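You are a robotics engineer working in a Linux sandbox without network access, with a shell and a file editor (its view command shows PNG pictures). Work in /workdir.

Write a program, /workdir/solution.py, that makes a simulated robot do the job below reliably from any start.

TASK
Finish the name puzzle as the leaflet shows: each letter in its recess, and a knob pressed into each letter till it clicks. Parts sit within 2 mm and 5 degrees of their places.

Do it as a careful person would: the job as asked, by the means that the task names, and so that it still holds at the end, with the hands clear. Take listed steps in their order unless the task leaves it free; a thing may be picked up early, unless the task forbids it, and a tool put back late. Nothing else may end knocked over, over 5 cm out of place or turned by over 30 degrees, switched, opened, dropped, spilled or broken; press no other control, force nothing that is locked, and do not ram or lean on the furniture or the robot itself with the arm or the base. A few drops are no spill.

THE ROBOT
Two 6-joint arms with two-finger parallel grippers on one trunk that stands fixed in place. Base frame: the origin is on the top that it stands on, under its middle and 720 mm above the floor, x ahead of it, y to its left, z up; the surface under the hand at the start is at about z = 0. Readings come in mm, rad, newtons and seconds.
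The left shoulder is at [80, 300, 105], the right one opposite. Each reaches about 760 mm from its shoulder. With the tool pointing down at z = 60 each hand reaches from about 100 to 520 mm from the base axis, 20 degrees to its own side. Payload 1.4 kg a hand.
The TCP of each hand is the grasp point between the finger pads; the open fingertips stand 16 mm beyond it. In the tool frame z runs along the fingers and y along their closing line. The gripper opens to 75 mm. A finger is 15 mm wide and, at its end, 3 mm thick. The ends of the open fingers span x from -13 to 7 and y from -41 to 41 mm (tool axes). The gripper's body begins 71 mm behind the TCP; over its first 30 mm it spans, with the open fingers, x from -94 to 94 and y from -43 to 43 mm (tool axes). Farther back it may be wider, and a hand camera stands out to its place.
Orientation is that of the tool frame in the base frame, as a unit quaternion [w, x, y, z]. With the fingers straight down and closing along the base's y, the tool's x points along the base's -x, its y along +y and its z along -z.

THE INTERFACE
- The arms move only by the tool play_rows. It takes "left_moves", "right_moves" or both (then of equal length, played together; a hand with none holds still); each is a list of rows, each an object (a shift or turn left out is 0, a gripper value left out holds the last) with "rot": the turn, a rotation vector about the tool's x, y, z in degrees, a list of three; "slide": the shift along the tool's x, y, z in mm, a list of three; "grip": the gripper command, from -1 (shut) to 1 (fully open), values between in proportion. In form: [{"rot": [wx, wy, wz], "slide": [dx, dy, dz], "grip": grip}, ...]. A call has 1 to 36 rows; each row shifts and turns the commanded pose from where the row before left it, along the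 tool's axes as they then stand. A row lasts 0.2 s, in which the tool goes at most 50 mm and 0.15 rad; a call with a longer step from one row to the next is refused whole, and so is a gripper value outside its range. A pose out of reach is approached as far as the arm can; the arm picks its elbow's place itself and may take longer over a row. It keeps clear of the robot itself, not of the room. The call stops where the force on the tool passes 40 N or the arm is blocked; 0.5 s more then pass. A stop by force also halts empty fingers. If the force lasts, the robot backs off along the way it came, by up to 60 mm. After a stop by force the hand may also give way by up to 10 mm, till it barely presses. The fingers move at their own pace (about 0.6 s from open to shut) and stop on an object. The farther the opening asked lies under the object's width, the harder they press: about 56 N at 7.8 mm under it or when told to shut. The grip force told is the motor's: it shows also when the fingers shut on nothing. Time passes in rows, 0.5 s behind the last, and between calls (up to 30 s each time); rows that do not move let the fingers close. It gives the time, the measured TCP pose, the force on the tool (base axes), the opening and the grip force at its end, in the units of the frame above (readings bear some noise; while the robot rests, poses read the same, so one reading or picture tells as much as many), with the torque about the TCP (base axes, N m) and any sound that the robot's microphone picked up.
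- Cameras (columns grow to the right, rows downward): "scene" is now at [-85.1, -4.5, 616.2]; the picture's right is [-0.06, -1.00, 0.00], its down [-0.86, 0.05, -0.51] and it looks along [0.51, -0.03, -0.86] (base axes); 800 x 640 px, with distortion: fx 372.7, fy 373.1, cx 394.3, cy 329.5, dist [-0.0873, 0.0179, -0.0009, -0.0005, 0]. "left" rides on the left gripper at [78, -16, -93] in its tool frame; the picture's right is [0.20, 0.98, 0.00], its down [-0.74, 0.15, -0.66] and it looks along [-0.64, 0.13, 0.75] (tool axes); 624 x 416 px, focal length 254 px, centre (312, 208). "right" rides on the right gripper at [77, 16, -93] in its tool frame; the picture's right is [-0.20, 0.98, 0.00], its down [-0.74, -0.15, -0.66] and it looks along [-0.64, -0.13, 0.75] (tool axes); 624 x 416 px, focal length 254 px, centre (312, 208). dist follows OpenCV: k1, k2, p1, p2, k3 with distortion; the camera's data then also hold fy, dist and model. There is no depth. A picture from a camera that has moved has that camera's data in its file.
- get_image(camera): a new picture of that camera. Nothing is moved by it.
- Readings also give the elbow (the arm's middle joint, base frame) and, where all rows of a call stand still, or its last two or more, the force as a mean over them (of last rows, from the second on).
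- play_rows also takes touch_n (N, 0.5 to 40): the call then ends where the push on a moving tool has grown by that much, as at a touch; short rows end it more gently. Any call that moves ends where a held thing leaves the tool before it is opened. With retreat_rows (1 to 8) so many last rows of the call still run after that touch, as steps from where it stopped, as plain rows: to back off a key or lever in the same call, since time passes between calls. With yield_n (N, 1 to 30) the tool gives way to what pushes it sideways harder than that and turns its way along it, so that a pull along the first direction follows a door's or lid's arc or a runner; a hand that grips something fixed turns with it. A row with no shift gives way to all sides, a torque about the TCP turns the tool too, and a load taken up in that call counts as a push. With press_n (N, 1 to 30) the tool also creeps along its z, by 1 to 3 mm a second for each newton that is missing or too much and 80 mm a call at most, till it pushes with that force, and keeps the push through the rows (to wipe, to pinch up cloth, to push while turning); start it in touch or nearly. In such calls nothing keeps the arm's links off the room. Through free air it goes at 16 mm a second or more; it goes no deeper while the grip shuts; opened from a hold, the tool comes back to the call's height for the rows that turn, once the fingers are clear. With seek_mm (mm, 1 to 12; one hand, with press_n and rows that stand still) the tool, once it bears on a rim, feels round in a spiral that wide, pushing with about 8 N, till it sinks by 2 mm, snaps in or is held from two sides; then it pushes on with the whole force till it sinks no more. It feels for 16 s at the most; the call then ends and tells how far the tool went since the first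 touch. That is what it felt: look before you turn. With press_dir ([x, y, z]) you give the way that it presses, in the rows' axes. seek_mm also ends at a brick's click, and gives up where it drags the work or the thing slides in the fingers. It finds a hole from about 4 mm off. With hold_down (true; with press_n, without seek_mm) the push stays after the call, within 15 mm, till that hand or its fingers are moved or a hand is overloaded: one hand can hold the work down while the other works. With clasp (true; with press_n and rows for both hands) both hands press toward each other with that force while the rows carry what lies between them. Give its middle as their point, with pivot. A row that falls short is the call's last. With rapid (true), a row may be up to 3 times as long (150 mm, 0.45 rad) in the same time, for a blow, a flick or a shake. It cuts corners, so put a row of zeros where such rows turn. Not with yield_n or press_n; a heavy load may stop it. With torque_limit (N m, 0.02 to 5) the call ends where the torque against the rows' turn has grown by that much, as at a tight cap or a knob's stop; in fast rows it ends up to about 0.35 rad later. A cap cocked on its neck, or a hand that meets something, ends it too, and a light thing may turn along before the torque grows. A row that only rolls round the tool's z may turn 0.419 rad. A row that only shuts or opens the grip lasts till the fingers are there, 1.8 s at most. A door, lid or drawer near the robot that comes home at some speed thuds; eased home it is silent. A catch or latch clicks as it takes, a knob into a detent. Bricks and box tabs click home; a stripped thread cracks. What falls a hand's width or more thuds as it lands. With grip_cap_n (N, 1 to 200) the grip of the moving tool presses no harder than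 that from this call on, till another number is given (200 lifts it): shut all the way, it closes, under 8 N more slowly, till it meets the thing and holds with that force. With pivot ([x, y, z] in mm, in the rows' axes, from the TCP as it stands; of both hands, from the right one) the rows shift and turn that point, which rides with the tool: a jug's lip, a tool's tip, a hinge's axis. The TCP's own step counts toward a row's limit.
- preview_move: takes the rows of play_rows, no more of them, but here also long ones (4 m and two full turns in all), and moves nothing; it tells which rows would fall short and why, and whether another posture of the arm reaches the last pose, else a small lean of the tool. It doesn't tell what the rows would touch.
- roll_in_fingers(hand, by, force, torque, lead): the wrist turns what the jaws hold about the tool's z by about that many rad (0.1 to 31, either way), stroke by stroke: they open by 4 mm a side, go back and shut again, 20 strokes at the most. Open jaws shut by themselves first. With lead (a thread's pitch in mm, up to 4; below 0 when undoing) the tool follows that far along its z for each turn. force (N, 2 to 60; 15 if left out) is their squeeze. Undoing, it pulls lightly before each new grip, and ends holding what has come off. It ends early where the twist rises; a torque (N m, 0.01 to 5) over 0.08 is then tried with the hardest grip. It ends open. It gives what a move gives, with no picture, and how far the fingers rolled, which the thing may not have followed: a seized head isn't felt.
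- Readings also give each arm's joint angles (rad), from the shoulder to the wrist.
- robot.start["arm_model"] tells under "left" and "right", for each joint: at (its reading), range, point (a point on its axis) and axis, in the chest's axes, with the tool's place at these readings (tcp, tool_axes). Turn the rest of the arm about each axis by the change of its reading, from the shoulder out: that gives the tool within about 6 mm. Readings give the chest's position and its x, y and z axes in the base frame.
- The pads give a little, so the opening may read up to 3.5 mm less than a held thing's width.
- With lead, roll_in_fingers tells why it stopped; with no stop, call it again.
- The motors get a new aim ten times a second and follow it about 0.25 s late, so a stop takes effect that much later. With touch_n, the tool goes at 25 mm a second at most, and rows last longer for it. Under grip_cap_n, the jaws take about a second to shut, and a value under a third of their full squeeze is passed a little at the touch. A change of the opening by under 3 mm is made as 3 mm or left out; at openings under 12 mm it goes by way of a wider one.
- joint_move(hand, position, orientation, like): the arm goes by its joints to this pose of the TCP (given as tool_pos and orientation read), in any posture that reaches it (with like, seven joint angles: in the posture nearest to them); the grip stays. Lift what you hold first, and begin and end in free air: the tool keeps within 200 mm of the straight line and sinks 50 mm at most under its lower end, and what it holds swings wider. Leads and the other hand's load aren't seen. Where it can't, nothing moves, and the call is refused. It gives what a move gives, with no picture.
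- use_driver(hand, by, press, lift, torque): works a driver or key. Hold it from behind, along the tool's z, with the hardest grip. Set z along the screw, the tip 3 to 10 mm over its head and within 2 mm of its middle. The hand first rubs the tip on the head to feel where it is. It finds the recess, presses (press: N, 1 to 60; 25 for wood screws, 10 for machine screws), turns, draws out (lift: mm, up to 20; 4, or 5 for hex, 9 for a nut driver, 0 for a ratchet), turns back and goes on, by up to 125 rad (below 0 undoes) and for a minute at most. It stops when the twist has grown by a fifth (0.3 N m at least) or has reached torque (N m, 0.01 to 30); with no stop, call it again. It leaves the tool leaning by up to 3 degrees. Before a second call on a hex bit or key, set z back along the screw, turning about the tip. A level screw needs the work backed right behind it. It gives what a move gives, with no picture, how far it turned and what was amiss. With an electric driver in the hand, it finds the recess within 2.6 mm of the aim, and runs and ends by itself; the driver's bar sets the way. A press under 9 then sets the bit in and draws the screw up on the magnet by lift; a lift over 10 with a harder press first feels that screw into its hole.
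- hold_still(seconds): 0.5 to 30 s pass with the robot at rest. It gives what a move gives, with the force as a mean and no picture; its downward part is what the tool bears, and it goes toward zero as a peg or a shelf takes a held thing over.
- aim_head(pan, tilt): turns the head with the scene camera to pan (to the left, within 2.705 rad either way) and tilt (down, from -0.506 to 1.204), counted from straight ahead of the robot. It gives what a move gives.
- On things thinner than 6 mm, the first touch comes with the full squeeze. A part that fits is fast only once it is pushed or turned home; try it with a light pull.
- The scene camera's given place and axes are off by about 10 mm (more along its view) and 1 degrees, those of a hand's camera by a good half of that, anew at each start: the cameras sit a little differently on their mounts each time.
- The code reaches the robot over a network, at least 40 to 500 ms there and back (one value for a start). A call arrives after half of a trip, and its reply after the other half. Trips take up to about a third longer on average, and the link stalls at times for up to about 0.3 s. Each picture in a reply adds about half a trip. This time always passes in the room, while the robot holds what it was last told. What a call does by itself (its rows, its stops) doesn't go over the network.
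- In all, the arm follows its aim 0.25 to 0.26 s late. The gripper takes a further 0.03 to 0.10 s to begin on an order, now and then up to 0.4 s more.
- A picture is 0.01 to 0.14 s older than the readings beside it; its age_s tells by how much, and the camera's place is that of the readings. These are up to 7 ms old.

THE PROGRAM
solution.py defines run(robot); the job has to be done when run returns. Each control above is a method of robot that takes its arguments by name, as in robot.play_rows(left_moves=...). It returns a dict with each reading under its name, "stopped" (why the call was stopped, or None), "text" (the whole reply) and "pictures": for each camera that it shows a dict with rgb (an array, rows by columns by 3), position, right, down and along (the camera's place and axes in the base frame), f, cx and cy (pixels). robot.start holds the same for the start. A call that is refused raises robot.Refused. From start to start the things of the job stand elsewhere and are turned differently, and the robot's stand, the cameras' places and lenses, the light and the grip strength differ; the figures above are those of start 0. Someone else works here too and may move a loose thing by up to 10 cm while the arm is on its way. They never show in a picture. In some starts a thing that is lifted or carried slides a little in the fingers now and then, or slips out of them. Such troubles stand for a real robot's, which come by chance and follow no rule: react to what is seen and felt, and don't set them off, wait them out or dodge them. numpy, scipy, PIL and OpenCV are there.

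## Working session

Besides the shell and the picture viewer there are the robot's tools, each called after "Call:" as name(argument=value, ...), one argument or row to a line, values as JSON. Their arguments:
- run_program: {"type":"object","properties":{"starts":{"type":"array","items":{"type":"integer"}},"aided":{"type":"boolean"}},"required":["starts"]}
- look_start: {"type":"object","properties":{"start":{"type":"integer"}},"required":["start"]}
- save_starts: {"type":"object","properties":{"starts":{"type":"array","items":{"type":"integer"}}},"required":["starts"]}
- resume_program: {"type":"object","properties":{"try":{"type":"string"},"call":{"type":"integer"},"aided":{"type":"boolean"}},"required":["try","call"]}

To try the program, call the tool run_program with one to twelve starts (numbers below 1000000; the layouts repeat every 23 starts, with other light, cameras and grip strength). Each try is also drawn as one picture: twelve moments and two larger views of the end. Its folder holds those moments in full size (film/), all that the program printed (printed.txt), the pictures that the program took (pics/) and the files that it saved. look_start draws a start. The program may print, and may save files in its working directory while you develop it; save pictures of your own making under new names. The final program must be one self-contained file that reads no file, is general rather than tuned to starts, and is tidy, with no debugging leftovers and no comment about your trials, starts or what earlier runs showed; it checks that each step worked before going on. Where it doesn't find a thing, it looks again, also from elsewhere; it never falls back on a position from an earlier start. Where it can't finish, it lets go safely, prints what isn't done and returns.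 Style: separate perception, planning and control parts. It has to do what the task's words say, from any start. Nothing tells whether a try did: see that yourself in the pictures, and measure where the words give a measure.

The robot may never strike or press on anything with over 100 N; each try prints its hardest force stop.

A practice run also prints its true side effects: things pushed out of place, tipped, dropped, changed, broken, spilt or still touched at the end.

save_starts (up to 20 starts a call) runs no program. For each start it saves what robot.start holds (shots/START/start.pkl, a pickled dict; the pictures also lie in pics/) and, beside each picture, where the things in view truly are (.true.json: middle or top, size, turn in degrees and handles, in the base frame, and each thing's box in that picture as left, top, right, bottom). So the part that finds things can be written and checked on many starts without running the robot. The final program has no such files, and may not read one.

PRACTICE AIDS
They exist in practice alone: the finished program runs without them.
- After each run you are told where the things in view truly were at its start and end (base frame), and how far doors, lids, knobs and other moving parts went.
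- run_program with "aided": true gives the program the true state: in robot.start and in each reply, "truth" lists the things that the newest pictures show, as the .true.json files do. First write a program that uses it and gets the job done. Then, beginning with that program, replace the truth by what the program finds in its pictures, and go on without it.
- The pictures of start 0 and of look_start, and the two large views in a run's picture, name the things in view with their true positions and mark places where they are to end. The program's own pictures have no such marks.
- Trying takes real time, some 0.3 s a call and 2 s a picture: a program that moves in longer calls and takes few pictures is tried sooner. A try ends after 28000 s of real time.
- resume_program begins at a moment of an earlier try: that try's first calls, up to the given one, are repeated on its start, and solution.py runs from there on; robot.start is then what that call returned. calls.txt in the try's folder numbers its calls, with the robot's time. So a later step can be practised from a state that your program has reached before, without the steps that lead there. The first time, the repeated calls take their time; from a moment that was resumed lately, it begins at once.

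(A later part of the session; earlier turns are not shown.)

```bash
cd /workdir; ls; ls dev dev/src runs; wc -l dev/src/*; cat dev/build.sh; cat dev/src/10_geometry.py dev/src/20_models.py
```

```text
__pycache__
dev
pics
runs
shots
solution.py
start0
dev:
a1.py
a2.out
a2.py
b1.py
b2.py
basefits.pkl
basefits2.pkl
bound.pkl
build.sh
c1.py
c10.py
c11.py
c12.py
c13.py
c14.py
c2.py
c3.py
c4.py
c5.py
c6.py
c7.py
c8.py
c9.py
colours.pkl
d1.py
dump.py
e1.py
e10.py
e11.py
e12.py
e2.py
e3.py
e4.py
e5.py
e6.py
e7.py
e8.py
e9.py
ed.py
f1.py
g1.py
g2.py
g3.py
h1.py
h2.py
h3.py
ins.pkl
ins0.pkl
ins1.pkl
k0.py
k1.py
k2.py
k3.py
k4.py
k5.py
k6.py
k7.py
k8.py
kin.py
lay.py
letterposes.pkl
lib.py
lst.py
m1.png
m2.png
m3.png
mont.py
n1.py
n10.py
n11.py
n12.py
n13.py
n14.py
n15.py
n16.py
n17.py
n18.py
n19.py
n1b.py
n2.py
n20.py
n21.py
n22.py
n23.py
n24.py
n24b.py
n25.py
n3.py
n3b.py
n4.py
n5.py
n6.py
n7.py
n8.py
n9.py
o0.txt
o1.txt
ov.py
p1.py
p2.py
p3.py
q1.py
r1.py
r2.py
r3.py
s1.py
s2.py
s3.py
s4.py
shelves.pkl
sight.pkl
src
src_bak1
src_bak2
src_bak3
src_bak4
t1.py
tr.sh
ts0.pkl
ts1.pkl
vis0.py
xlib.py

dev/src:
10_geometry.py
20_models.py
30_perception.py
40_parts.py
45_knobs.py
50_planning.py
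55_moves.py
70_control.py
80_job.py
95_dev.py

runs:
002_start1
004_start0
005_start11
006_start11
007_start24
008_start24
009_start24
010_start0
010_start12
011_start11
011_start14
011_start15
011_start19
011_start21
011_start3
011_start6
011_start9
012_start10
013_start10
014_start10
015_start10
016_start0
017_start0
018_start0
019_start0
020_start0
021_start0
022_start0
023_start1
023_start12
023_start6
024_start24
024_start26
024_start29
024_start30
024_start32
024_start34
024_start38
024_start42
025_start0
   137 dev/src/10_geometry.py
   317 dev/src/20_models.py
   375 dev/src/30_perception.py
   128 dev/src/40_parts.py
   190 dev/src/45_knobs.py
   216 dev/src/50_planning.py
   286 dev/src/55_moves.py
   287 dev/src/70_control.py
   552 dev/src/80_job.py
    24 dev/src/95_dev.py
  2512 total
#!/bin/bash
# build.sh [extra file]   -> solution.py with dev hooks ;  build.sh final -> without
cd /workdir
if [ "$1" = final ]; then cat dev/src/[1-8]*.py | grep -v '#DEV$' > solution.py
else cat dev/src/*.py > dev/lib.py; cat dev/lib.py $1 > solution.py; fi
python -m py_compile solution.py && wc -l solution.py
"""Finish the name puzzle: each letter into its recess, then a knob into each letter.

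Lengths are in mm and angles in rad.  A pose is a 4 x 4 matrix, in the robot's base frame
unless something else is said; most helpers also take stacks of poses.

The file has five parts: geometry and models, perception, planning, control, and the job.
"""
import itertools
from collections import Counter
from dataclasses import dataclass, replace

import cv2
import numpy as np
from scipy.ndimage import map_coordinates
from scipy.optimize import least_squares
from scipy.spatial.transform import Rotation

# ======================================================================================
# Geometry
# ======================================================================================

X, Y, Z = np.eye(3)
DEG = np.pi / 180
invert = np.linalg.inv


def length(vectors):
    return np.linalg.norm(vectors, axis=-1)


def unit(vectors):
    return vectors / np.maximum(length(vectors), 1e-12)[..., None]


def shift(offset):
    """The pose that only shifts."""
    offset = np.asarray(offset, float)
    result = np.tile(np.eye(4), offset.shape[:-1] + (1, 1))
    result[..., :3, 3] = offset
    return result


def turn(axis, angle):
    """The pose that only turns about a unit axis."""
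    cross = np.zeros((4, 4))
    cross[:3, :3] = np.cross(np.eye(3), axis)
    angle = np.asarray(angle, float)[..., None, None]
    return np.eye(4) + np.sin(angle) * cross + (1 - np.cos(angle)) * (cross @ cross)


def twist(vector):
    """The pose of a shift and a rotation vector."""
    vector = np.asarray(vector, float)
    return shift(vector[:3]) @ turn(unit(vector[3:]), length(vector[3:]))


def untwist(pose):
    """The shift and the rotation vector of a pose."""
    return np.concatenate([pose[..., :3, 3], Rotation.from_matrix(pose[..., :3, :3]).as_rotvec()], axis=-1)


def carry(pose, points):
    """Points given in a pose's frame, in the frame around it."""
    points = np.asarray(points, float)
    if pose.ndim == 2:
        return points @ pose[:3, :3].T + pose[:3, 3]
    if points.ndim == 1:
        return pose[..., :3, :3] @ points + pose[..., :3, 3]
    return points @ np.swapaxes(pose[..., :3, :3], -1, -2) + pose[..., None, :3, 3]


def place(pose):
    return pose[..., :3, 3]


def heading(pose):
    return np.arctan2(pose[..., 1, 0], pose[..., 0, 0])


def raised(pose, height):
    return shift(height * Z) @ pose


def at_height(points, z):
    """Points of a plane, given a third coordinate."""
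    points = np.asarray(points, float)
    return np.concatenate([points[..., :2], np.broadcast_to(z, points.shape[:-1])[..., None]], axis=-1)


def between(start, end, shares):
    """Poses on the straight way from one pose to another."""
    step = untwist(invert(start) @ end)
    return start @ shift(np.multiply.outer(shares, step[:3])) @ turn(unit(step[3:]), np.multiply(shares, length(step[3:])))


def rectangle(left, right, near, far):
    return np.array([(left, near), (right, near), (right, far), (left, far)], float)


def circle(count):
    angles = np.arange(count) * 2 * np.pi / count
    return np.stack([np.cos(angles), np.sin(angles)], axis=1)


def sides(polygon):
    """Directions, outward normals and lengths of an anticlockwise polygon's sides."""
    steps = np.roll(polygon, -1, axis=0) - polygon
    along = unit(steps)
    return along, along[:, ::-1] * [1, -1], length(steps)


def grown(polygon, margin):
    normals = sides(polygon)[1]
    before = np.roll(normals, 1, axis=0)
    return polygon + margin * (normals + before) / (1 + (normals * before).sum(1))[:, None]


def along_sides(polygon, spacing, from_corner):
    """Points along a polygon, off its corners, with their sides' directions and normals."""
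    rows = []
    for corner, along, normal, size in zip(polygon, *sides(polygon)):
        count = max(1, int((size - 2 * from_corner) / spacing) + 1)
        for distance in size / 2 + spacing * (np.arange(count) - (count - 1) / 2):
            rows.append((corner + distance * along, along, normal))
    return np.moveaxis(np.array(rows), 1, 0)


def hull(points):
    return cv2.convexHull(np.asarray(points, np.float32))[:, 0]


def depth_in(polygon, points):
    """How far points lie inside a polygon; below zero outside."""
    outline = polygon.astype(np.float32)
    return np.array([cv2.pointPolygonTest(outline, (float(p[0]), float(p[1])), True) for p in points])


# ======================================================================================
# Models: the robot
# ======================================================================================

HANDS = ("left", "right")
SIDE = {"left": 1.0, "right": -1.0}
FINGERS_DOWN = np.diag([-1.0, 1.0, -1.0, 1.0])
FULL_OPENING = 75.0
FINGER_END = 16.0

# Joints: yaw, shoulder, elbow, wrist pitch, wrist side, roll.  The elbow is never let come near straight.
JOINT_LOW = np.array([-2.5, -1.536, 0.6, -1.536, -1.536, -2.059])
JOINT_HIGH = np.array([2.5, 2.059, 3.054, 1.536, 1.536, 2.059])
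SHOULDER = np.array([20.0, 0.0, 105.0])
UPPER_ARM = 264.0
FOREARM = np.array([245.0, 0.0, 60.0])
FOOT_PLATE = rectangle(-36, 36, -100, 100)
WRIST_LINK = 74.0
WRIST_TO_TCP = np.array([44.0, 0.0, 166.3])

# A finger in the tool frame, with y counted outward from its pad.
FINGER_OUTER_EDGE = np.array([(7.26, 2.56, 16.12), (7.32, 7.42, -11.38), (7.65, 25.4, -55.44)])
FINGER_PAD_EDGE = np.array([(6.54, 0.1, 16.03), (-4.75, -0.09, 15.59), (-53.73, 1.53, -41.0)])
FINGER_BALLS = np.array(
    [(x, 1.3, 14.7, 1.3) for x in (5.6, 1.0, -3.8)]
    + [(x, y, z, y) for xs, y, z in (((5, -2, -8), 1.9, 10), ((4.5, -4, -12), 2.5, 4), ((4, -7, -18), 3.3, -4),
                                     ((3, -11, -26), 4.5, -14), ((0, -18, -36), 7.5, -28), ((-3, -30, -58), 11, -44),
                                     ((-5, -45, -84), 13, -60)) for x in xs])


def arm_foot(hand):
    return np.array([60.0, 300.0 * SIDE[hand], 0.0])


def link_poses(hand, joints):
    """Poses of the upper arm, the forearm, the wrist and the tool."""
    yaw, shoulder, elbow, pitch, side, roll = np.moveaxis(joints, -1, 0)
    upper = shift(arm_foot(hand)) @ turn(Z, yaw) @ shift(SHOULDER) @ turn(Y, shoulder)
    fore = upper @ shift(UPPER_ARM * Z) @ turn(Y, elbow - np.pi / 2)
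    wrist = fore @ shift(FOREARM) @ turn(Y, pitch - np.pi / 2) @ shift(-WRIST_LINK * Z)
    return upper, fore, wrist, wrist @ turn(X, side) @ turn(Z, roll) @ FINGERS_DOWN @ shift(WRIST_TO_TCP)


def tool_pose(hand, joints):
    return link_poses(hand, joints)[3]


def solve_joints(hand, tool):
    """Joint angles for a tool pose, whatever the joints' ranges; NaN beyond the arm's length."""
    x, y, z = np.moveaxis(carry(tool, -WRIST_TO_TCP) - arm_foot(hand), -1, 0)
    yaw = np.arctan2(y, x)
    rest = turn(Z, -yaw) @ tool @ FINGERS_DOWN
    side = -np.arcsin(np.clip(rest[..., 1, 2], -1, 1))
    lean = np.arctan2(rest[..., 0, 2], rest[..., 2, 2])
    roll = np.arctan2(rest[..., 1, 0], rest[..., 1, 1])
    out = np.hypot(x, y) - SHOULDER[0] + WRIST_LINK * np.sin(lean)
    up = z - SHOULDER[2] + WRIST_LINK * np.cos(lean)
    span = np.hypot(out, up)
    cosine = (UPPER_ARM ** 2 + span ** 2 - length(FOREARM) ** 2) / (2 * UPPER_ARM * span)
    shoulder = np.arctan2(out, up) - np.arccos(np.where(np.abs(cosine) < 1, cosine, np.nan))
    slope = np.arctan2(FOREARM[2], FOREARM[0]) - np.arctan2(up - UPPER_ARM * np.cos(shoulder),
                                                            out - UPPER_ARM * np.sin(shoulder))
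    return np.stack([yaw, shoulder, slope - shoulder + np.pi / 2, lean - slope + np.pi / 2, side, roll], axis=-1)


def joint_room(joints):
    """The least angle left to the end of a joint's range."""
    return np.nan_to_num(np.minimum(joints - JOINT_LOW, JOINT_HIGH - joints).min(axis=-1), nan=-1.0)


def gravity_moments(joints):
    """The moments in N m with which the arm's own weight turns its joints."""
    _, shoulder, elbow, pitch, side, _ = np.moveaxis(joints, -1, 0)
    lean = shoulder + elbow + pitch - np.pi
    at_wrist = -1.35 * np.sin(lean)
    at_elbow = 5.4 * np.sin(shoulder + elbow - 0.275) + at_wrist
    return np.stack([0 * side, 8.8 * np.sin(shoulder) + at_elbow, at_elbow, at_wrist,
                     -0.48 * np.sin(side) * np.cos(lean), 0 * side], axis=-1)


class Chain:
    """An arm's true kinematics, with the errors of its joint readings.

    Its terms are each joint's offset, gain, play and give under the arm's weight, and the offsets of its foot and its tool.
    """
    MIDDLE = np.array([0.0, 0.2, 1.8, 1.1, 0.0, 0.0])
    USUAL = np.array([np.zeros(6), np.zeros(6), (-2.9, -0.7, -0.5, -0.6, -0.4, -0.9), (0, 0.75, 1.15, 4.6, 0, 0),
                      (2000, 0, -2300, 0, -13.3, 0), (-1000, 0, -1400, 0, -1.7, 0)]) * 1e-3
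    SPREAD = np.array([np.full(6, 30), np.full(6, 3), np.full(6, 0.6), (0, 0.2, 0.3, 1.5, 1.5, 0),
                       (7000, 7000, 1000, 6, 6, 1), (600, 600, 700, 3, 3, 3)]) * 1e-3
    WRIST_SLACK = np.array([0, 0, 0, 2.0, 4.4, 0]) * 1e-3

    def __init__(self, hand):
        self.hand = hand
        self.set_terms(self.USUAL)

    def set_terms(self, terms):
        self.offset, self.gain, self.play, self.give = terms[:4]
        self.foot = shift(arm_foot(self.hand)) @ twist(terms[4]) @ shift(-arm_foot(self.hand))
        self.tool_offset = twist(terms[5])

    def error(self, readings, trend):
        """What to add to joint readings; trend is the way that each joint last moved."""
        moments = gravity_moments(readings + self.offset)
        return (self.offset + self.gain * (readings - self.MIDDLE) + self.play * trend
                + self.give * (moments - gravity_moments(self.MIDDLE)) + self.WRIST_SLACK * np.tanh(moments / 0.15))

    def links(self, joints):
        upper, fore, wrist, tool = link_poses(self.hand, joints)
        return [self.foot @ link for link in (upper, fore, wrist, tool @ self.tool_offset)]

    def tool(self, joints):
        return self.foot @ tool_pose(self.hand, joints) @ self.tool_offset

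    def jacobian(self, joints, point):
        """How a point of the tool moves with each joint, one row for each."""
        places = carry(self.tool(joints + np.vstack([np.zeros(6), 1e-5 * np.eye(6)])), point)
        return (places[1:] - places[0]) / 1e-5

    def joints_for(self, tool):
        return solve_joints(self.hand, invert(self.foot) @ tool @ invert(self.tool_offset))


def finger_points(points, side, opening):
    """Points of the finger on one side, in the tool frame."""
    return points[:, :3] * [1, side, 1] + side * opening / 2 * Y


def finger_balls(opening):
    """Balls (x, y, z, radius) that cover both fingers, in the tool frame."""
    return np.vstack([np.c_[finger_points(FINGER_BALLS, side, opening), FINGER_BALLS[:, 3]] for side in (-1, 1)])


def body_balls(hand):
    """Balls that cover the gripper's body and its camera, in the tool frame."""
    side = SIDE[hand]
    return np.array([(x, y, -79, 11) for x in (0, -44, -84) for y in (-35, 0, 35)]
                    + [(-44, 0, z, 32) for z in (-105, -135, -166)]
                    + [(-78, 0, -100, 16), (84, -16 * side, -102, 24), (45, -8 * side, -112, 9), (15, 0, -116, 9)], float)


NO_LOAD = np.zeros((0, 4))
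WRIST_BALLS = np.array([(0, 0, WRIST_LINK, 42), (52, 0, 0, 42), (62, 0, 15, 40)], float)
FOREARM_BALLS = np.array([(0, 0, 0, 55), (80, 0, 30, 45), (165, 0, 45, 42)], float)

# ======================================================================================
# Models: the puzzle and its work place
# ======================================================================================

# A letter's frame lies in the middle of its underside, x along the name and y up the letter.
NAME = "HAZEL"
OUTLINES = {name: np.array(points, float) for name, points in {
    "H": [(-23, -28), (-8, -28), (-8, -7.6), (8, -7.6), (8, -28), (23, -28), (23, 28), (8, 28), (8, 7.6), (-8, 7.6),
          (-8, 28), (-23, 28)],
    "A": [(-26, -28), (-10.6, -28), (-7.4, -17.6), (7.4, -17.6), (10.6, -28), (26, -28), (9, 28), (-9, 28)],
    "Z": [(-22, -28), (22, -28), (22, -14), (-2, -14), (22, 14.8), (22, 28), (-22, 28), (-22, 14), (2, 14), (-22, -14.8)],
    "E": [(-21, -28), (21, -28), (21, -14.8), (-6, -14.8), (-6, -6.6), (15, -6.6), (15, 6.6), (-6, 6.6), (-6, 14.8),
          (21, 14.8), (21, 28), (-21, 28)],
    "L": [(-20, -28), (20, -28), (20, -12.8), (-4, -12.8), (-4, 28), (-20, 28)]}.items()}
HOLES = {"H": (0.0, 0.0), "A": (0.0, 15.1), "Z": (0.0, 0.0), "E": (-11.0, 0.0), "L": (-12.0, -8.4)}
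LETTER_THICKNESS = 15.0
LETTER_BEVEL = 0.9
HOLE_RADIUS = 2.8
# Range of hue; and how rich the wood or the board can be in that hue, at the least and at the most.
COLOURS = {"H": (332, 369, 0.07, 0.2), "A": (12, 42, 0.25, 0.5), "Z": (42, 66, 0.25, 0.5),
           "E": (85, 165, 0.06, 0.1), "L": (203, 240, 0.07, 0.2)}
# Weights of red, green and blue whose sum falls off from a letter to wood, board and shade alike.
TINTS = {"H": (1, -1, 0), "A": (1, -0.7, -0.3), "Z": (0.3, 0.7, -1), "E": (-0.8, 1, -0.2), "L": (-1, 0, 1)}

# The base's frame lies in the middle of its top, with its axes like those of a seated letter.
RECESS_PLACES = {"H": -128.0, "A": -61.0, "Z": 5.0, "E": 69.0, "L": 131.0}
RECESS_DEPTH = 4.25
RECESS_RIM = 0.95
RECESS_CHAMFER = 0.55
SHADE_DEPTH = 1.3  # a wall's dark band shows this much below the wall itself
BASE_TOP = 18.0
BASE_OUTLINE = rectangle(-175, 175, -46, 46)
BOARD_TOP = 6.0
BOARD_OUTLINE = rectangle(-420, 420, -140, 100)
STOP_TOP = 16.0
STOPS_OUTLINE = rectangle(-181, 181, -52, 52)
STAND_PLACES = np.array([(-375, -50), (-375, -5), (-375, 40), (375, -25), (375, 20)], float)
STAND_OUTLINE = rectangle(-9, 9, -9, 9)
# A higher table, the shelf, overhangs the board; the leaflet leans back on it.
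SHELF_FRONT, SHELF_UNDERSIDE, SHELF_TOP = 105.0, 104.0, 140.0
LEAFLET_LEAN = 36 * DEG

# A knob's frame lies in the middle of its head, with z toward the peg.  Profile: (z, radius).
KNOB_PROFILE = np.array([(-6.45, 3.9), (-5.6, 5.5), (-4.4, 6.3), (-3.3, 6.55), (2.6, 6.55), (4.2, 5.95), (6.0, 4.35),
                         (7.3, 4.05), (9.5, 4.45), (13.65, 5.35), (13.65, 2.85), (20.5, 2.8), (21.5, 2.2)])
HEAD_RADIUS = 6.5
KNOB_MIDDLE = 7.0 * Z
KNOB_SHOULDER = 13.65
KNOB_TIP = 21.5
KNOB_DROOP = 7 * DEG
PEG_LENGTH = KNOB_TIP - KNOB_SHOULDER


def seat_pose(base, name):
    """The pose of a letter that lies in its recess."""
    return base @ shift([RECESS_PLACES[name], 0, -RECESS_DEPTH])


def lying_knob(head, direction, droop=KNOB_DROOP):
    """The pose of a knob whose peg points in a direction of the table and droops."""
    return shift(head) @ turn(Z, direction) @ turn(Y, np.pi / 2 + np.asarray(droop))


def standing_knob(mouth):
    """The pose of a knob that stands in a hole, from the pose of the hole's mouth."""
    return mouth @ FINGERS_DOWN @ shift(-KNOB_SHOULDER * Z)


def swing_of(held):
    """How far a held knob's peg points from the tool's z toward its x."""
    return np.arctan2(held[..., 0, 2], held[..., 2, 2])


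@dataclass(eq=False)
class Knob:
    """A knob, and how clearly it was last seen."""
    pose: np.ndarray
    clarity: float = 1.0
    name = "knob"
    foot = KNOB_TIP * Z
    shell = np.vstack([at_height(circle(12) * radius, z) for z, radius in KNOB_PROFILE])
    balls = np.array([(0, 0, 0, 6.5), (0, 0, 10.5, 5), (0, 0, 18.5, 3)], float)

    @property
    def middle(self):
        return carry(self.pose, KNOB_MIDDLE)

    def solids(self):
        """Outlines on the table, each with the heights of its bottom and its top."""
        shell = carry(self.pose, self.shell)
        return [(hull(shell[:, :2]), shell[:, 2].min(), shell[:, 2].max())]


@dataclass(eq=False)
class Letter:
    """A letter; it has no pose while its place is unknown."""
    name: str
    pose: np.ndarray = None
    clarity: float = 0.0
    seated: bool = False
    has_knob: bool = False
    clicked: bool = False
    foot = np.zeros(3)

    @property
    def middle(self):
        return carry(self.pose, LETTER_THICKNESS / 2 * Z)

    @property
    def mouth(self):
        return self.pose @ shift([*HOLES[self.name], LETTER_THICKNESS])

    @property
    def shell(self):
        return np.vstack([at_height(OUTLINES[self.name], z) for z in (0, LETTER_THICKNESS)])

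    @property
    def balls(self):
        points = along_sides(grown(OUTLINES[self.name], -2), 10, 0)[0]
        return np.c_[at_height(points, 2.0), np.full(len(points), 2.0)]

    def solids(self):
        shell = carry(self.pose, self.shell)
        own = [(face[:, :2], shell[:, 2].min(), shell[:, 2].max()) for face in np.split(shell, 2)]
        return own + (Knob(standing_knob(self.mouth)).solids() if self.has_knob else [])


class Workplace:
    """What is known of the table: the base, the letters, the loose knobs, and other things that lie about."""

    def __init__(self, base):
        self.base = base
        self.letters = {name: Letter(name) for name in NAME}
        self.knobs = []
        self.clutter = []

    @property
    def parts(self):
        return [letter for letter in self.letters.values() if letter.pose is not None] + self.knobs

    @property
    def stands(self):
        """The mouths of the holes in the stands that are meant for the knobs."""
        return self.base @ shift(at_height(STAND_PLACES, STOP_TOP - BASE_TOP))

    def forget(self, part):
        if part in self.knobs:
            self.knobs.remove(part)
        elif isinstance(part, Letter):
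            part.pose, part.clarity, part.seated = None, 0.0, False

    def is_all_known(self):
        letters = self.letters.values()
        knobs = sum(letter.has_knob for letter in letters) + sum(knob.clarity > 0.5 for knob in self.knobs)
        return all(letter.pose is not None for letter in letters) and knobs >= len(NAME)

    def on_table(self, outline):
        """An outline of the base's frame in the table's coordinates."""
        return carry(self.base, at_height(outline, 0))[..., :2]

    def floor(self, points, margin=0.0):
        """The height of what lies under points: the table, the board, a stop or the base."""
        local = carry(invert(self.base), at_height(points, BASE_TOP))[..., :2]
        levels = ((BOARD_OUTLINE, BOARD_TOP), (STOPS_OUTLINE, STOP_TOP), (BASE_OUTLINE, BASE_TOP))
        return np.max([top * np.all((local > outline[0] - margin) & (local < outline[2] + margin), axis=-1)
                       for outline, top in levels], axis=0)

    def in_work_area(self, points):
        local = carry(invert(self.base), points)
        return (np.abs(local[..., 0]) < 600) & (local[..., 1] > -290) & (local[..., 1] < 190)
```

```bash
cd /workdir; cat dev/src/30_perception.py
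```

```text
# ======================================================================================
# Perception: pictures, and fitting a model's edges to them
# ======================================================================================


def blurred(image, sigma):
    return cv2.GaussianBlur(image, (0, 0), sigma)


def fill(image, polygon, value=1):
    """Paint a polygon whose corners need not be whole pixels."""
    cv2.fillPoly(image, [np.round(np.clip(polygon, -9999, 9999) * 16).astype(np.int32)], value, shift=4)


def lookup(image, pixels):
    """The picture's values between its pixels."""
    if image.ndim == 3:
        return np.stack([lookup(image[..., channel], pixels) for channel in range(image.shape[2])], axis=-1)
    return map_coordinates(image, [pixels[..., 1], pixels[..., 0]], order=1, mode="nearest")


def stated_pose(picture):
    """The camera's pose as its picture states it."""
    pose = shift(picture["position"])
    pose[:3, :3] = Rotation.from_matrix(np.c_[picture["right"], picture["down"], picture["along"]]).as_matrix()
    return pose


class Lens:
    """Turns points of a camera's frame into pixels, and knows which pixels are hidden."""

    def __init__(self, picture):
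        self.focal = np.array([picture["f"], picture.get("fy", picture["f"])])
        self.centre = np.array([picture["cx"], picture["cy"]], float)
        self.distortion = np.array(picture.get("dist", np.zeros(5)), float)
        self.hidden = np.zeros(picture["rgb"].shape[:2], np.uint8)

    def project(self, points):
        x, y = np.moveaxis(points[..., :2] / np.maximum(points[..., 2:], 1.0), -1, 0)
        if self.distortion.any():
            k1, k2, p1, p2, k3 = self.distortion
            square = np.minimum(x * x + y * y, 2.5)
            gain = 1 + square * (k1 + square * (k2 + square * k3))
            x, y = (x * gain + 2 * p1 * x * y + p2 * (square + 2 * x * x),
                    y * gain + 2 * p2 * x * y + p1 * (square + 2 * y * y))
        return np.stack([x, y], axis=-1) * self.focal + self.centre

    def shows(self, pixels, border=4):
        size = np.array(self.hidden.shape[::-1])
        whole = np.clip(np.round(pixels), 0, size - 1).astype(int)
        inside = np.all((pixels >= border) & (pixels < size - border), axis=-1)
        return inside & (self.hidden[whole[..., 1], whole[..., 0]] == 0)

    def hide(self, outlines, margin=3):
        """Mark what lies within some outlines in the picture, or near them."""
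        covered = np.zeros_like(self.hidden)
        for outline in outlines:
            fill(covered, outline)
        self.hidden |= cv2.dilate(covered, cv2.getStructuringElement(cv2.MORPH_ELLIPSE, (2 * margin + 1,) * 2))

    def hide_hand(self, mount, opening, margin=3):
        """Mark what the fingers and the gripper's body cover."""
        outer, pad = FINGER_OUTER_EDGE, FINGER_PAD_EDGE
        root = np.array([(7.6, 28, -62), (7.6, 2, -62), (-80, 2, -62)])
        pieces = [finger_points(np.vstack(piece), side, opening) for side in (-1, 1)
                  for piece in ((outer[:2], pad), (outer[1:], pad[2:], [(7, 0.8, -11)], root))]
        pieces.append(np.array([(x, y, z) for x in (7.6, -80) for y in (-60, 60) for z in (-61, -90)]))
        self.hidden[:] = 0
        self.hide([hull(self.project(carry(invert(mount), piece))) for piece in pieces], margin)


class View(Lens):
    """A picture with the pose of its camera."""

    def __init__(self, picture, pose):
        super().__init__(picture)
        self.rgb = picture["rgb"].astype(np.float32)
        self.smooth = blurred(self.rgb, 0.7)
        self.move_to(pose)

    def move_to(self, pose):
        self.pose, self.eye = pose, place(pose)

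    def pixels(self, points):
        return self.project(carry(invert(self.pose), points))

    def sees(self, points):
        return self.shows(self.pixels(points))

    def hide_solid(self, points):
        """Mark what a convex thing covers."""
        local = carry(invert(self.pose), points)
        if local[:, 2].min() > 10:
            self.hide([hull(self.project(local))])

    def hide_part(self, part):
        if isinstance(part, Knob):
            self.hide_solid(carry(part.pose, part.shell))
        elif carry(invert(self.pose) @ part.pose, part.shell)[:, 2].min() > 10:
            layers = [at_height(OUTLINES[part.name], z) for z in np.linspace(0, LETTER_THICKNESS, 8)]
            self.hide(self.pixels(carry(part.pose, layers)))

    def hide_knobs(self, workplace):
        """Mark the knobs that stand in letters."""
        for letter in workplace.letters.values():
            if letter.has_knob and letter.pose is not None:
                self.hide_part(Knob(standing_knob(letter.mouth)))

    def hide_things(self, workplace, base_too=True):
        """Mark what is no loose knob: letters, stands, the arms' feet, clutter and, unless told not to, the base."""
        self.hide_knobs(workplace)
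        for letter in workplace.letters.values():
            if letter.pose is not None and not letter.seated:
                self.hide_solid(carry(letter.pose, letter.shell))
            elif letter.pose is not None and base_too:
                self.hide_part(letter)
        outlines = [workplace.on_table(stand + STAND_OUTLINE) for stand in STAND_PLACES]
        outlines += [arm_foot(hand)[:2] + FOOT_PLATE for hand in HANDS] + workplace.clutter
        if base_too:
            outlines += [workplace.on_table(rectangle(u, u + 45, -48, 48)) for u in np.linspace(-177, 132, 8)]
        for outline in outlines:
            self.hide_solid(np.vstack([at_height(outline, BOARD_TOP), at_height(outline, STOP_TOP)]))

    def scale(self, point):
        """Pixels for each mm at a point."""
        return self.focal[0] / max(carry(invert(self.pose), point)[2], 1.0)

    def on_plane(self, pixels, z):
        """Where the rays of pixels meet a level plane; for a lens without distortion."""
        rays = at_height((pixels - self.centre) / self.focal, 1.0) @ self.pose[:3, :3].T
        return self.eye + rays * ((z - self.eye[2]) / np.minimum(rays[..., 2], -1e-6))[..., None]

    def flattened(self, image, frame, half_size, cell=1.0):
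        """An image redrawn in the xy plane of a frame, and where it is to be seen."""
        xs, ys = (np.arange(-half, half + cell / 2, cell) for half in half_size)
        pixels = self.pixels(carry(frame, at_height(np.dstack(np.meshgrid(xs, ys)), 0))).astype(np.float32)
        return cv2.remap(image, pixels, None, cv2.INTER_LINEAR, borderMode=cv2.BORDER_REPLICATE), self.shows(pixels)

    def colour(self, name, hue_slack=0.0):
        """How much richer in a letter's hue each pixel is than the background; glare and shade change that little."""
        low, high, least, most = COLOURS[name]
        hue, saturation, value = cv2.split(cv2.cvtColor(self.smooth / 255, cv2.COLOR_RGB2HSV))
        off_hue = np.abs((hue - (low + high) / 2 + 180) % 360 - 180) - (high - low) / 2
        richness = saturation * np.sqrt(value)
        background = richness[(off_hue < 12) & (richness < most) & (value > 0.3)]
        level = max(np.percentile(background, 70) if background.size > 3000 else 0, least)
        return np.clip(0.5 + (hue_slack - off_hue) / 6, 0, 1) * np.clip((richness - level - 0.03) / (0.6 * level + 0.12), 0, 1)

    def edge_normals(self, pose, points, along, outward):
        """Pixels of edge points, and the edges' normals there on their outward side."""
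        pixels = self.pixels(carry(pose, points))
        normals = unit(self.pixels(carry(pose, points + 0.1 * along)) - pixels)[:, ::-1] * [1, -1]
        towards = self.pixels(carry(pose, points + 0.1 * outward)) - pixels
        return pixels, normals * np.sign((normals * towards).sum(1))[:, None]


def slopes(image, pixels, normals, reach):
    """The image's slope across edges, at steps of half a pixel within a reach of them."""
    steps = np.arange(-reach, reach + 0.1, 0.5)
    line = pixels[:, None] + steps[:, None] * normals[:, None]
    sideways = (normals[:, ::-1] * [1, -1])[:, None] * 0.8
    return np.gradient(sum(lookup(image, line + k * sideways) for k in (-1, 0, 1)) / 3, 0.5, axis=1)


def strongest(response):
    """Offsets and heights of the peaks in rows of responses that were taken by slopes()."""
    rows = np.arange(len(response))
    best = np.clip(response.argmax(1), 1, response.shape[1] - 2)
    before, peak, after = (response[rows, best + k] for k in (-1, 0, 1))
    fraction = np.clip(0.5 * (before - after) / np.minimum(before - 2 * peak + after, -1e-9), -1, 1)
    return (best + fraction - (response.shape[1] - 1) / 2) / 2, peak


@dataclass
class Edges:
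    """Model points, and how far along its normal the picture's edge lies from each."""
    points: np.ndarray
    normals: np.ndarray
    offsets: np.ndarray
    found: np.ndarray
    on_outline: np.ndarray


@dataclass
class Fit:
    """A fitted pose; support is the share of the edge points in sight that agree with it."""
    pose: np.ndarray
    information: np.ndarray
    support: float
    count: int


def trust(shifts, turns):
    """The information matrix of a pose that is known within so many mm and rad."""
    return np.diag(1 / np.r_[np.broadcast_to(shifts, 3), np.broadcast_to(turns, 3)] ** 2)


def trust_moved(information, relative):
    """A frame's information matrix, for a frame that stands at a pose relative to it."""
    rotation, adjoint = relative[:3, :3], np.zeros((6, 6))
    adjoint[:3, :3] = adjoint[3:, 3:] = rotation
    adjoint[:3, 3:] = np.cross(np.eye(3), place(relative)) @ rotation
    return adjoint.T @ information @ adjoint


def fit_pose(view, pose, measure, reaches, prior, expected=None):
    """Move a pose until the model's edges lie on the picture's, searching ever closer.

    measure(pose, reach) gives the Edges.  The prior holds the pose near the expected one.
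    Blur makes outlines look wider or narrower; that is fitted along with the pose.
    """
    expected = pose if expected is None else expected
    weights_of_prior = np.zeros((7, 7))
    weights_of_prior[:6, :6], weights_of_prior[6, 6] = prior, 1 / 0.3 ** 2
    for reach in reaches:
        edges = measure(pose, reach)
        if edges.found.sum() < 8:
            return Fit(pose, np.zeros((6, 6)), 0.0, 0)
        pixels = view.pixels(carry(pose, edges.points))
        moved = [view.pixels(carry(pose @ twist(step), edges.points)) for step in 1e-4 * np.eye(6)]
        jacobian = np.c_[((np.array(moved) - pixels) * edges.normals).sum(2).T / 1e-4, edges.on_outline]
        drift = np.r_[untwist(invert(expected) @ pose), 0]
        errors, noise = edges.offsets, max(0.7, reach / 3)
        for _ in range(5):
            weights = edges.found / (1 + (errors / max(0.4, reach / 4)) ** 2) / noise ** 2
            information = jacobian.T @ (jacobian * weights[:, None])
            step = np.linalg.solve(information + weights_of_prior,
                                   jacobian.T @ (weights * edges.offsets) - weights_of_prior @ drift)
            errors = edges.offsets - jacobian @ step
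        pose = pose @ twist(step[:6])
    agree = edges.found & (np.abs(errors) < 0.8)
    return Fit(pose, information[:6, :6], agree.mean(), int(agree.sum()))


# ======================================================================================
# Perception: the fingers and the base, and the calibration that they give
# ======================================================================================


def finger_edges(opening):
    """Points on the open fingers' outlines, with the edges' directions and outward sides."""
    outer, pad = FINGER_OUTER_EDGE, FINGER_PAD_EDGE
    end = (outer[0] + pad[0]) / 2
    pieces = [(outer[0], outer[1], np.linspace(0.08, 0.92, 10), Y), (outer[1], outer[2], np.linspace(0.08, 0.85, 10), Y),
              (pad[1], pad[2], np.linspace(0.05, 0.6, 10), -Y), (pad[0], pad[1], (0.35, 0.65), -Y),
              (end - Y / 2, end + Y / 2, (0.3, 0.5, 0.7), Z)]
    rows = np.array([(a + share * (b - a), unit(b - a), outward) for a, b, shares, outward in pieces for share in shares])
    return [np.vstack([finger_points(rows[:, k], side, opening * (k == 0)) for side in (-1, 1)]) for k in range(3)]


def find_mount(pictures, stated_mount, opening):
    """The camera's pose on the tool, from the outlines of the open fingers."""
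    view = View(pictures[0], np.eye(4))
    brightness = np.mean([blurred(picture["rgb"].max(2).astype(np.float32), 0.8) for picture in pictures], axis=0)
    soft = np.log(blurred(brightness, 1.5) + 15)
    gradient = np.dstack(np.gradient(soft)[::-1])
    points, along, outward = finger_edges(opening)
    tool = invert(stated_mount)
    normals = view.edge_normals(tool, points, along, outward)[1]
    across = np.arange(-16, 17, 1.5)
    trials = shift(list(itertools.product(across, across, np.arange(-24, 25, 4)))) @ tool
    scores = np.clip((lookup(gradient, view.project(carry(trials, points))) * normals).sum(2), -0.12, 0.12).sum(1)

    def measure(pose, reach):
        pixels, normals = view.edge_normals(pose, points, along, outward)
        offsets, peaks = strongest(slopes(brightness, pixels, normals, reach))
        return Edges(points, normals, offsets, peaks > 3, np.zeros(len(points)))
    fit = fit_pose(view, trials[scores.argmax()], measure, (5, 3, 2, 2), trust(20, 0.008))
    return invert(fit.pose) if fit.support > 0.6 else None


def find_base_roughly(view):
    """The base in a wide view: a bright strip with the darker board all round it."""
    brightness = np.log(view.smooth[..., 0] + 20)
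    template = np.full((70, 200), -1.0, np.float32)
    template[12:58, 12:188] = 1
    template -= template.mean()
    best = (0.45, None)
    for angle in np.arange(-24, 25, 3) * DEG:
        frame = shift([280, 0, BASE_TOP]) @ turn(Z, angle - np.pi / 2)
        flat, seen = view.flattened(brightness, frame, (700, 200), 2.0)
        flat[~seen] = np.median(flat[seen])
        _, score, _, corner = cv2.minMaxLoc(cv2.matchTemplate(flat, template, cv2.TM_CCOEFF_NORMED))
        if score > best[0]:
            best = (score, frame @ shift([2 * corner[0] + 199 - 700, 2 * corner[1] + 69 - 200, 0]))
    return best[1]


def recess_walls(names, eye):
    """Tops, feet and directions of the recesses' walls that an eye sees, in the base's frame."""
    rows = []
    for name in names:
        rim = grown(OUTLINES[name], RECESS_RIM) + [RECESS_PLACES[name], 0]
        points, along, normals = along_sides(rim, 2.0, 3.0)
        feet = at_height(points - RECESS_CHAMFER * normals, -RECESS_DEPTH)
        facing = ((eye[:2] - points) * normals).sum(1) < -0.05 * eye[2]
        free = depth_in(rim, feet + (eye - feet) * RECESS_DEPTH / (eye[2] + RECESS_DEPTH)) > 0.9
        rows.append(np.stack([at_height(points, -SHADE_DEPTH), feet - SHADE_DEPTH * Z, at_height(along, 0)])[:, facing & free])
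    return np.concatenate(rows, axis=1)


def recess_edges(view, names, base, reach):
    """Look for the dark walls of empty recesses."""
    tops, feet, along = recess_walls(names, carry(invert(base), view.eye))
    shown = view.sees(carry(base, tops)) & view.sees(carry(base, feet))
    tops, feet, along = tops[shown], feet[shown], along[shown]
    middles = (tops + feet) / 2
    pixels, normals = view.edge_normals(base, middles, along, feet - tops)
    half = np.maximum(((view.pixels(carry(base, feet)) - pixels) * normals).sum(1), 1)[:, None] * normals
    blue = view.smooth[..., 2]
    offsets, peaks = strongest(slopes(blue, pixels + half, normals, reach) - slopes(blue, pixels - half, normals, reach))
    return Edges(middles, normals, offsets, peaks > 10, np.zeros(len(middles)))


def fit_empty_base(view, base, reaches, prior, expected=None):
    return fit_pose(view, base, lambda pose, reach: recess_edges(view, NAME, pose, reach), reaches, prior, expected)


def find_base(view, guess):
    """The empty base in a hand camera's view, from a guess that may be some centimetres off."""
    flat, seen = view.flattened(np.log(view.rgb[..., 2] + 20), guess, (240, 110))
    lines = blurred(np.minimum(cv2.morphologyEx(flat, cv2.MORPH_BLACKHAT, np.ones((9, 9))), 0.8) * seen, 2).astype(np.float32)
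    tops, feet, _ = recess_walls(NAME, carry(invert(guess), view.eye))
    best = (-1.0, guess)
    for angle, size in itertools.product(np.arange(-9, 9.1, 1.5) * DEG, (0.92, 0.96, 1.0, 1.04, 1.08)):
        cells = np.round(carry(turn(Z, angle), (tops + feet) / 2)[:, :2] * size + [180, 60]).astype(int)
        template = np.zeros((121, 361), np.float32)
        template[np.clip(cells[:, 1], 0, 120), np.clip(cells[:, 0], 0, 360)] = 1
        _, score, _, corner = cv2.minMaxLoc(cv2.matchTemplate(lines, template, cv2.TM_CCORR))
        if score > best[0]:
            pose = guess @ shift([corner[0] - 60, corner[1] - 50, 0]) @ turn(Z, angle)
            pose[:3, 3] = view.eye + (place(pose) - view.eye) / size
            best = (score, pose)
    return fit_empty_base(view, best[1], (12, 8, 5, 3, 2, 2), trust(60, 0.2))


def scene_correction(view, base, rough_base):
    """What to apply to the scene camera's stated pose, so that it sees the base where it is."""
    prior = trust_moved(trust(10, 0.02), invert(view.pose) @ base)
    fit = fit_empty_base(view, rough_base, (4, 3, 2, 2), prior, base)
    return base @ invert(fit.pose if fit.support > 0.6 else rough_base)


class Calibration:
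    """Fits both arms' chains, together with the base's pose, to sightings of the base."""
    SPREAD = np.r_[Chain.SPREAD.ravel(), Chain.SPREAD.ravel(), 15.0, 15.0, 0.04]

    def __init__(self, chains, rough_base):
        self.chains = chains
        self.base = self.rough_base = rough_base
        self.scaled = np.zeros(len(self.SPREAD))
        self.sightings = {chain: [] for chain in chains}

    def add(self, chain, readings, trend, tool_on_base, information):
        """Note where a tool stood in the base's frame at these joint readings."""
        covariance = 2 * invert(information + trust(100, 1)) + invert(trust(0.45, 0.0018))
        self.sightings[chain].append((readings, trend, tool_on_base, np.linalg.cholesky(invert(covariance)).T))

    def residuals(self, scaled):
        *terms, x, y, angle = scaled * self.SPREAD
        self.base = self.rough_base @ shift([x, y, 0]) @ turn(Z, angle)
        errors = [scaled]
        for chain, own in zip(self.chains, np.reshape(terms, (2, -1, 6))):
            chain.set_terms(Chain.USUAL + own)
            if self.sightings[chain]:
                readings, trends, tools, weights = map(np.array, zip(*self.sightings[chain]))
                model = chain.tool(readings + chain.error(readings, trends))
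                errors.append((weights @ untwist(invert(self.base @ tools) @ model)[..., None]).ravel())
        return np.concatenate(errors)

    def solve(self):
        self.scaled = least_squares(self.residuals, self.scaled, loss="soft_l1", f_scale=2.5, ftol=1e-4).x
        self.residuals(self.scaled)
```

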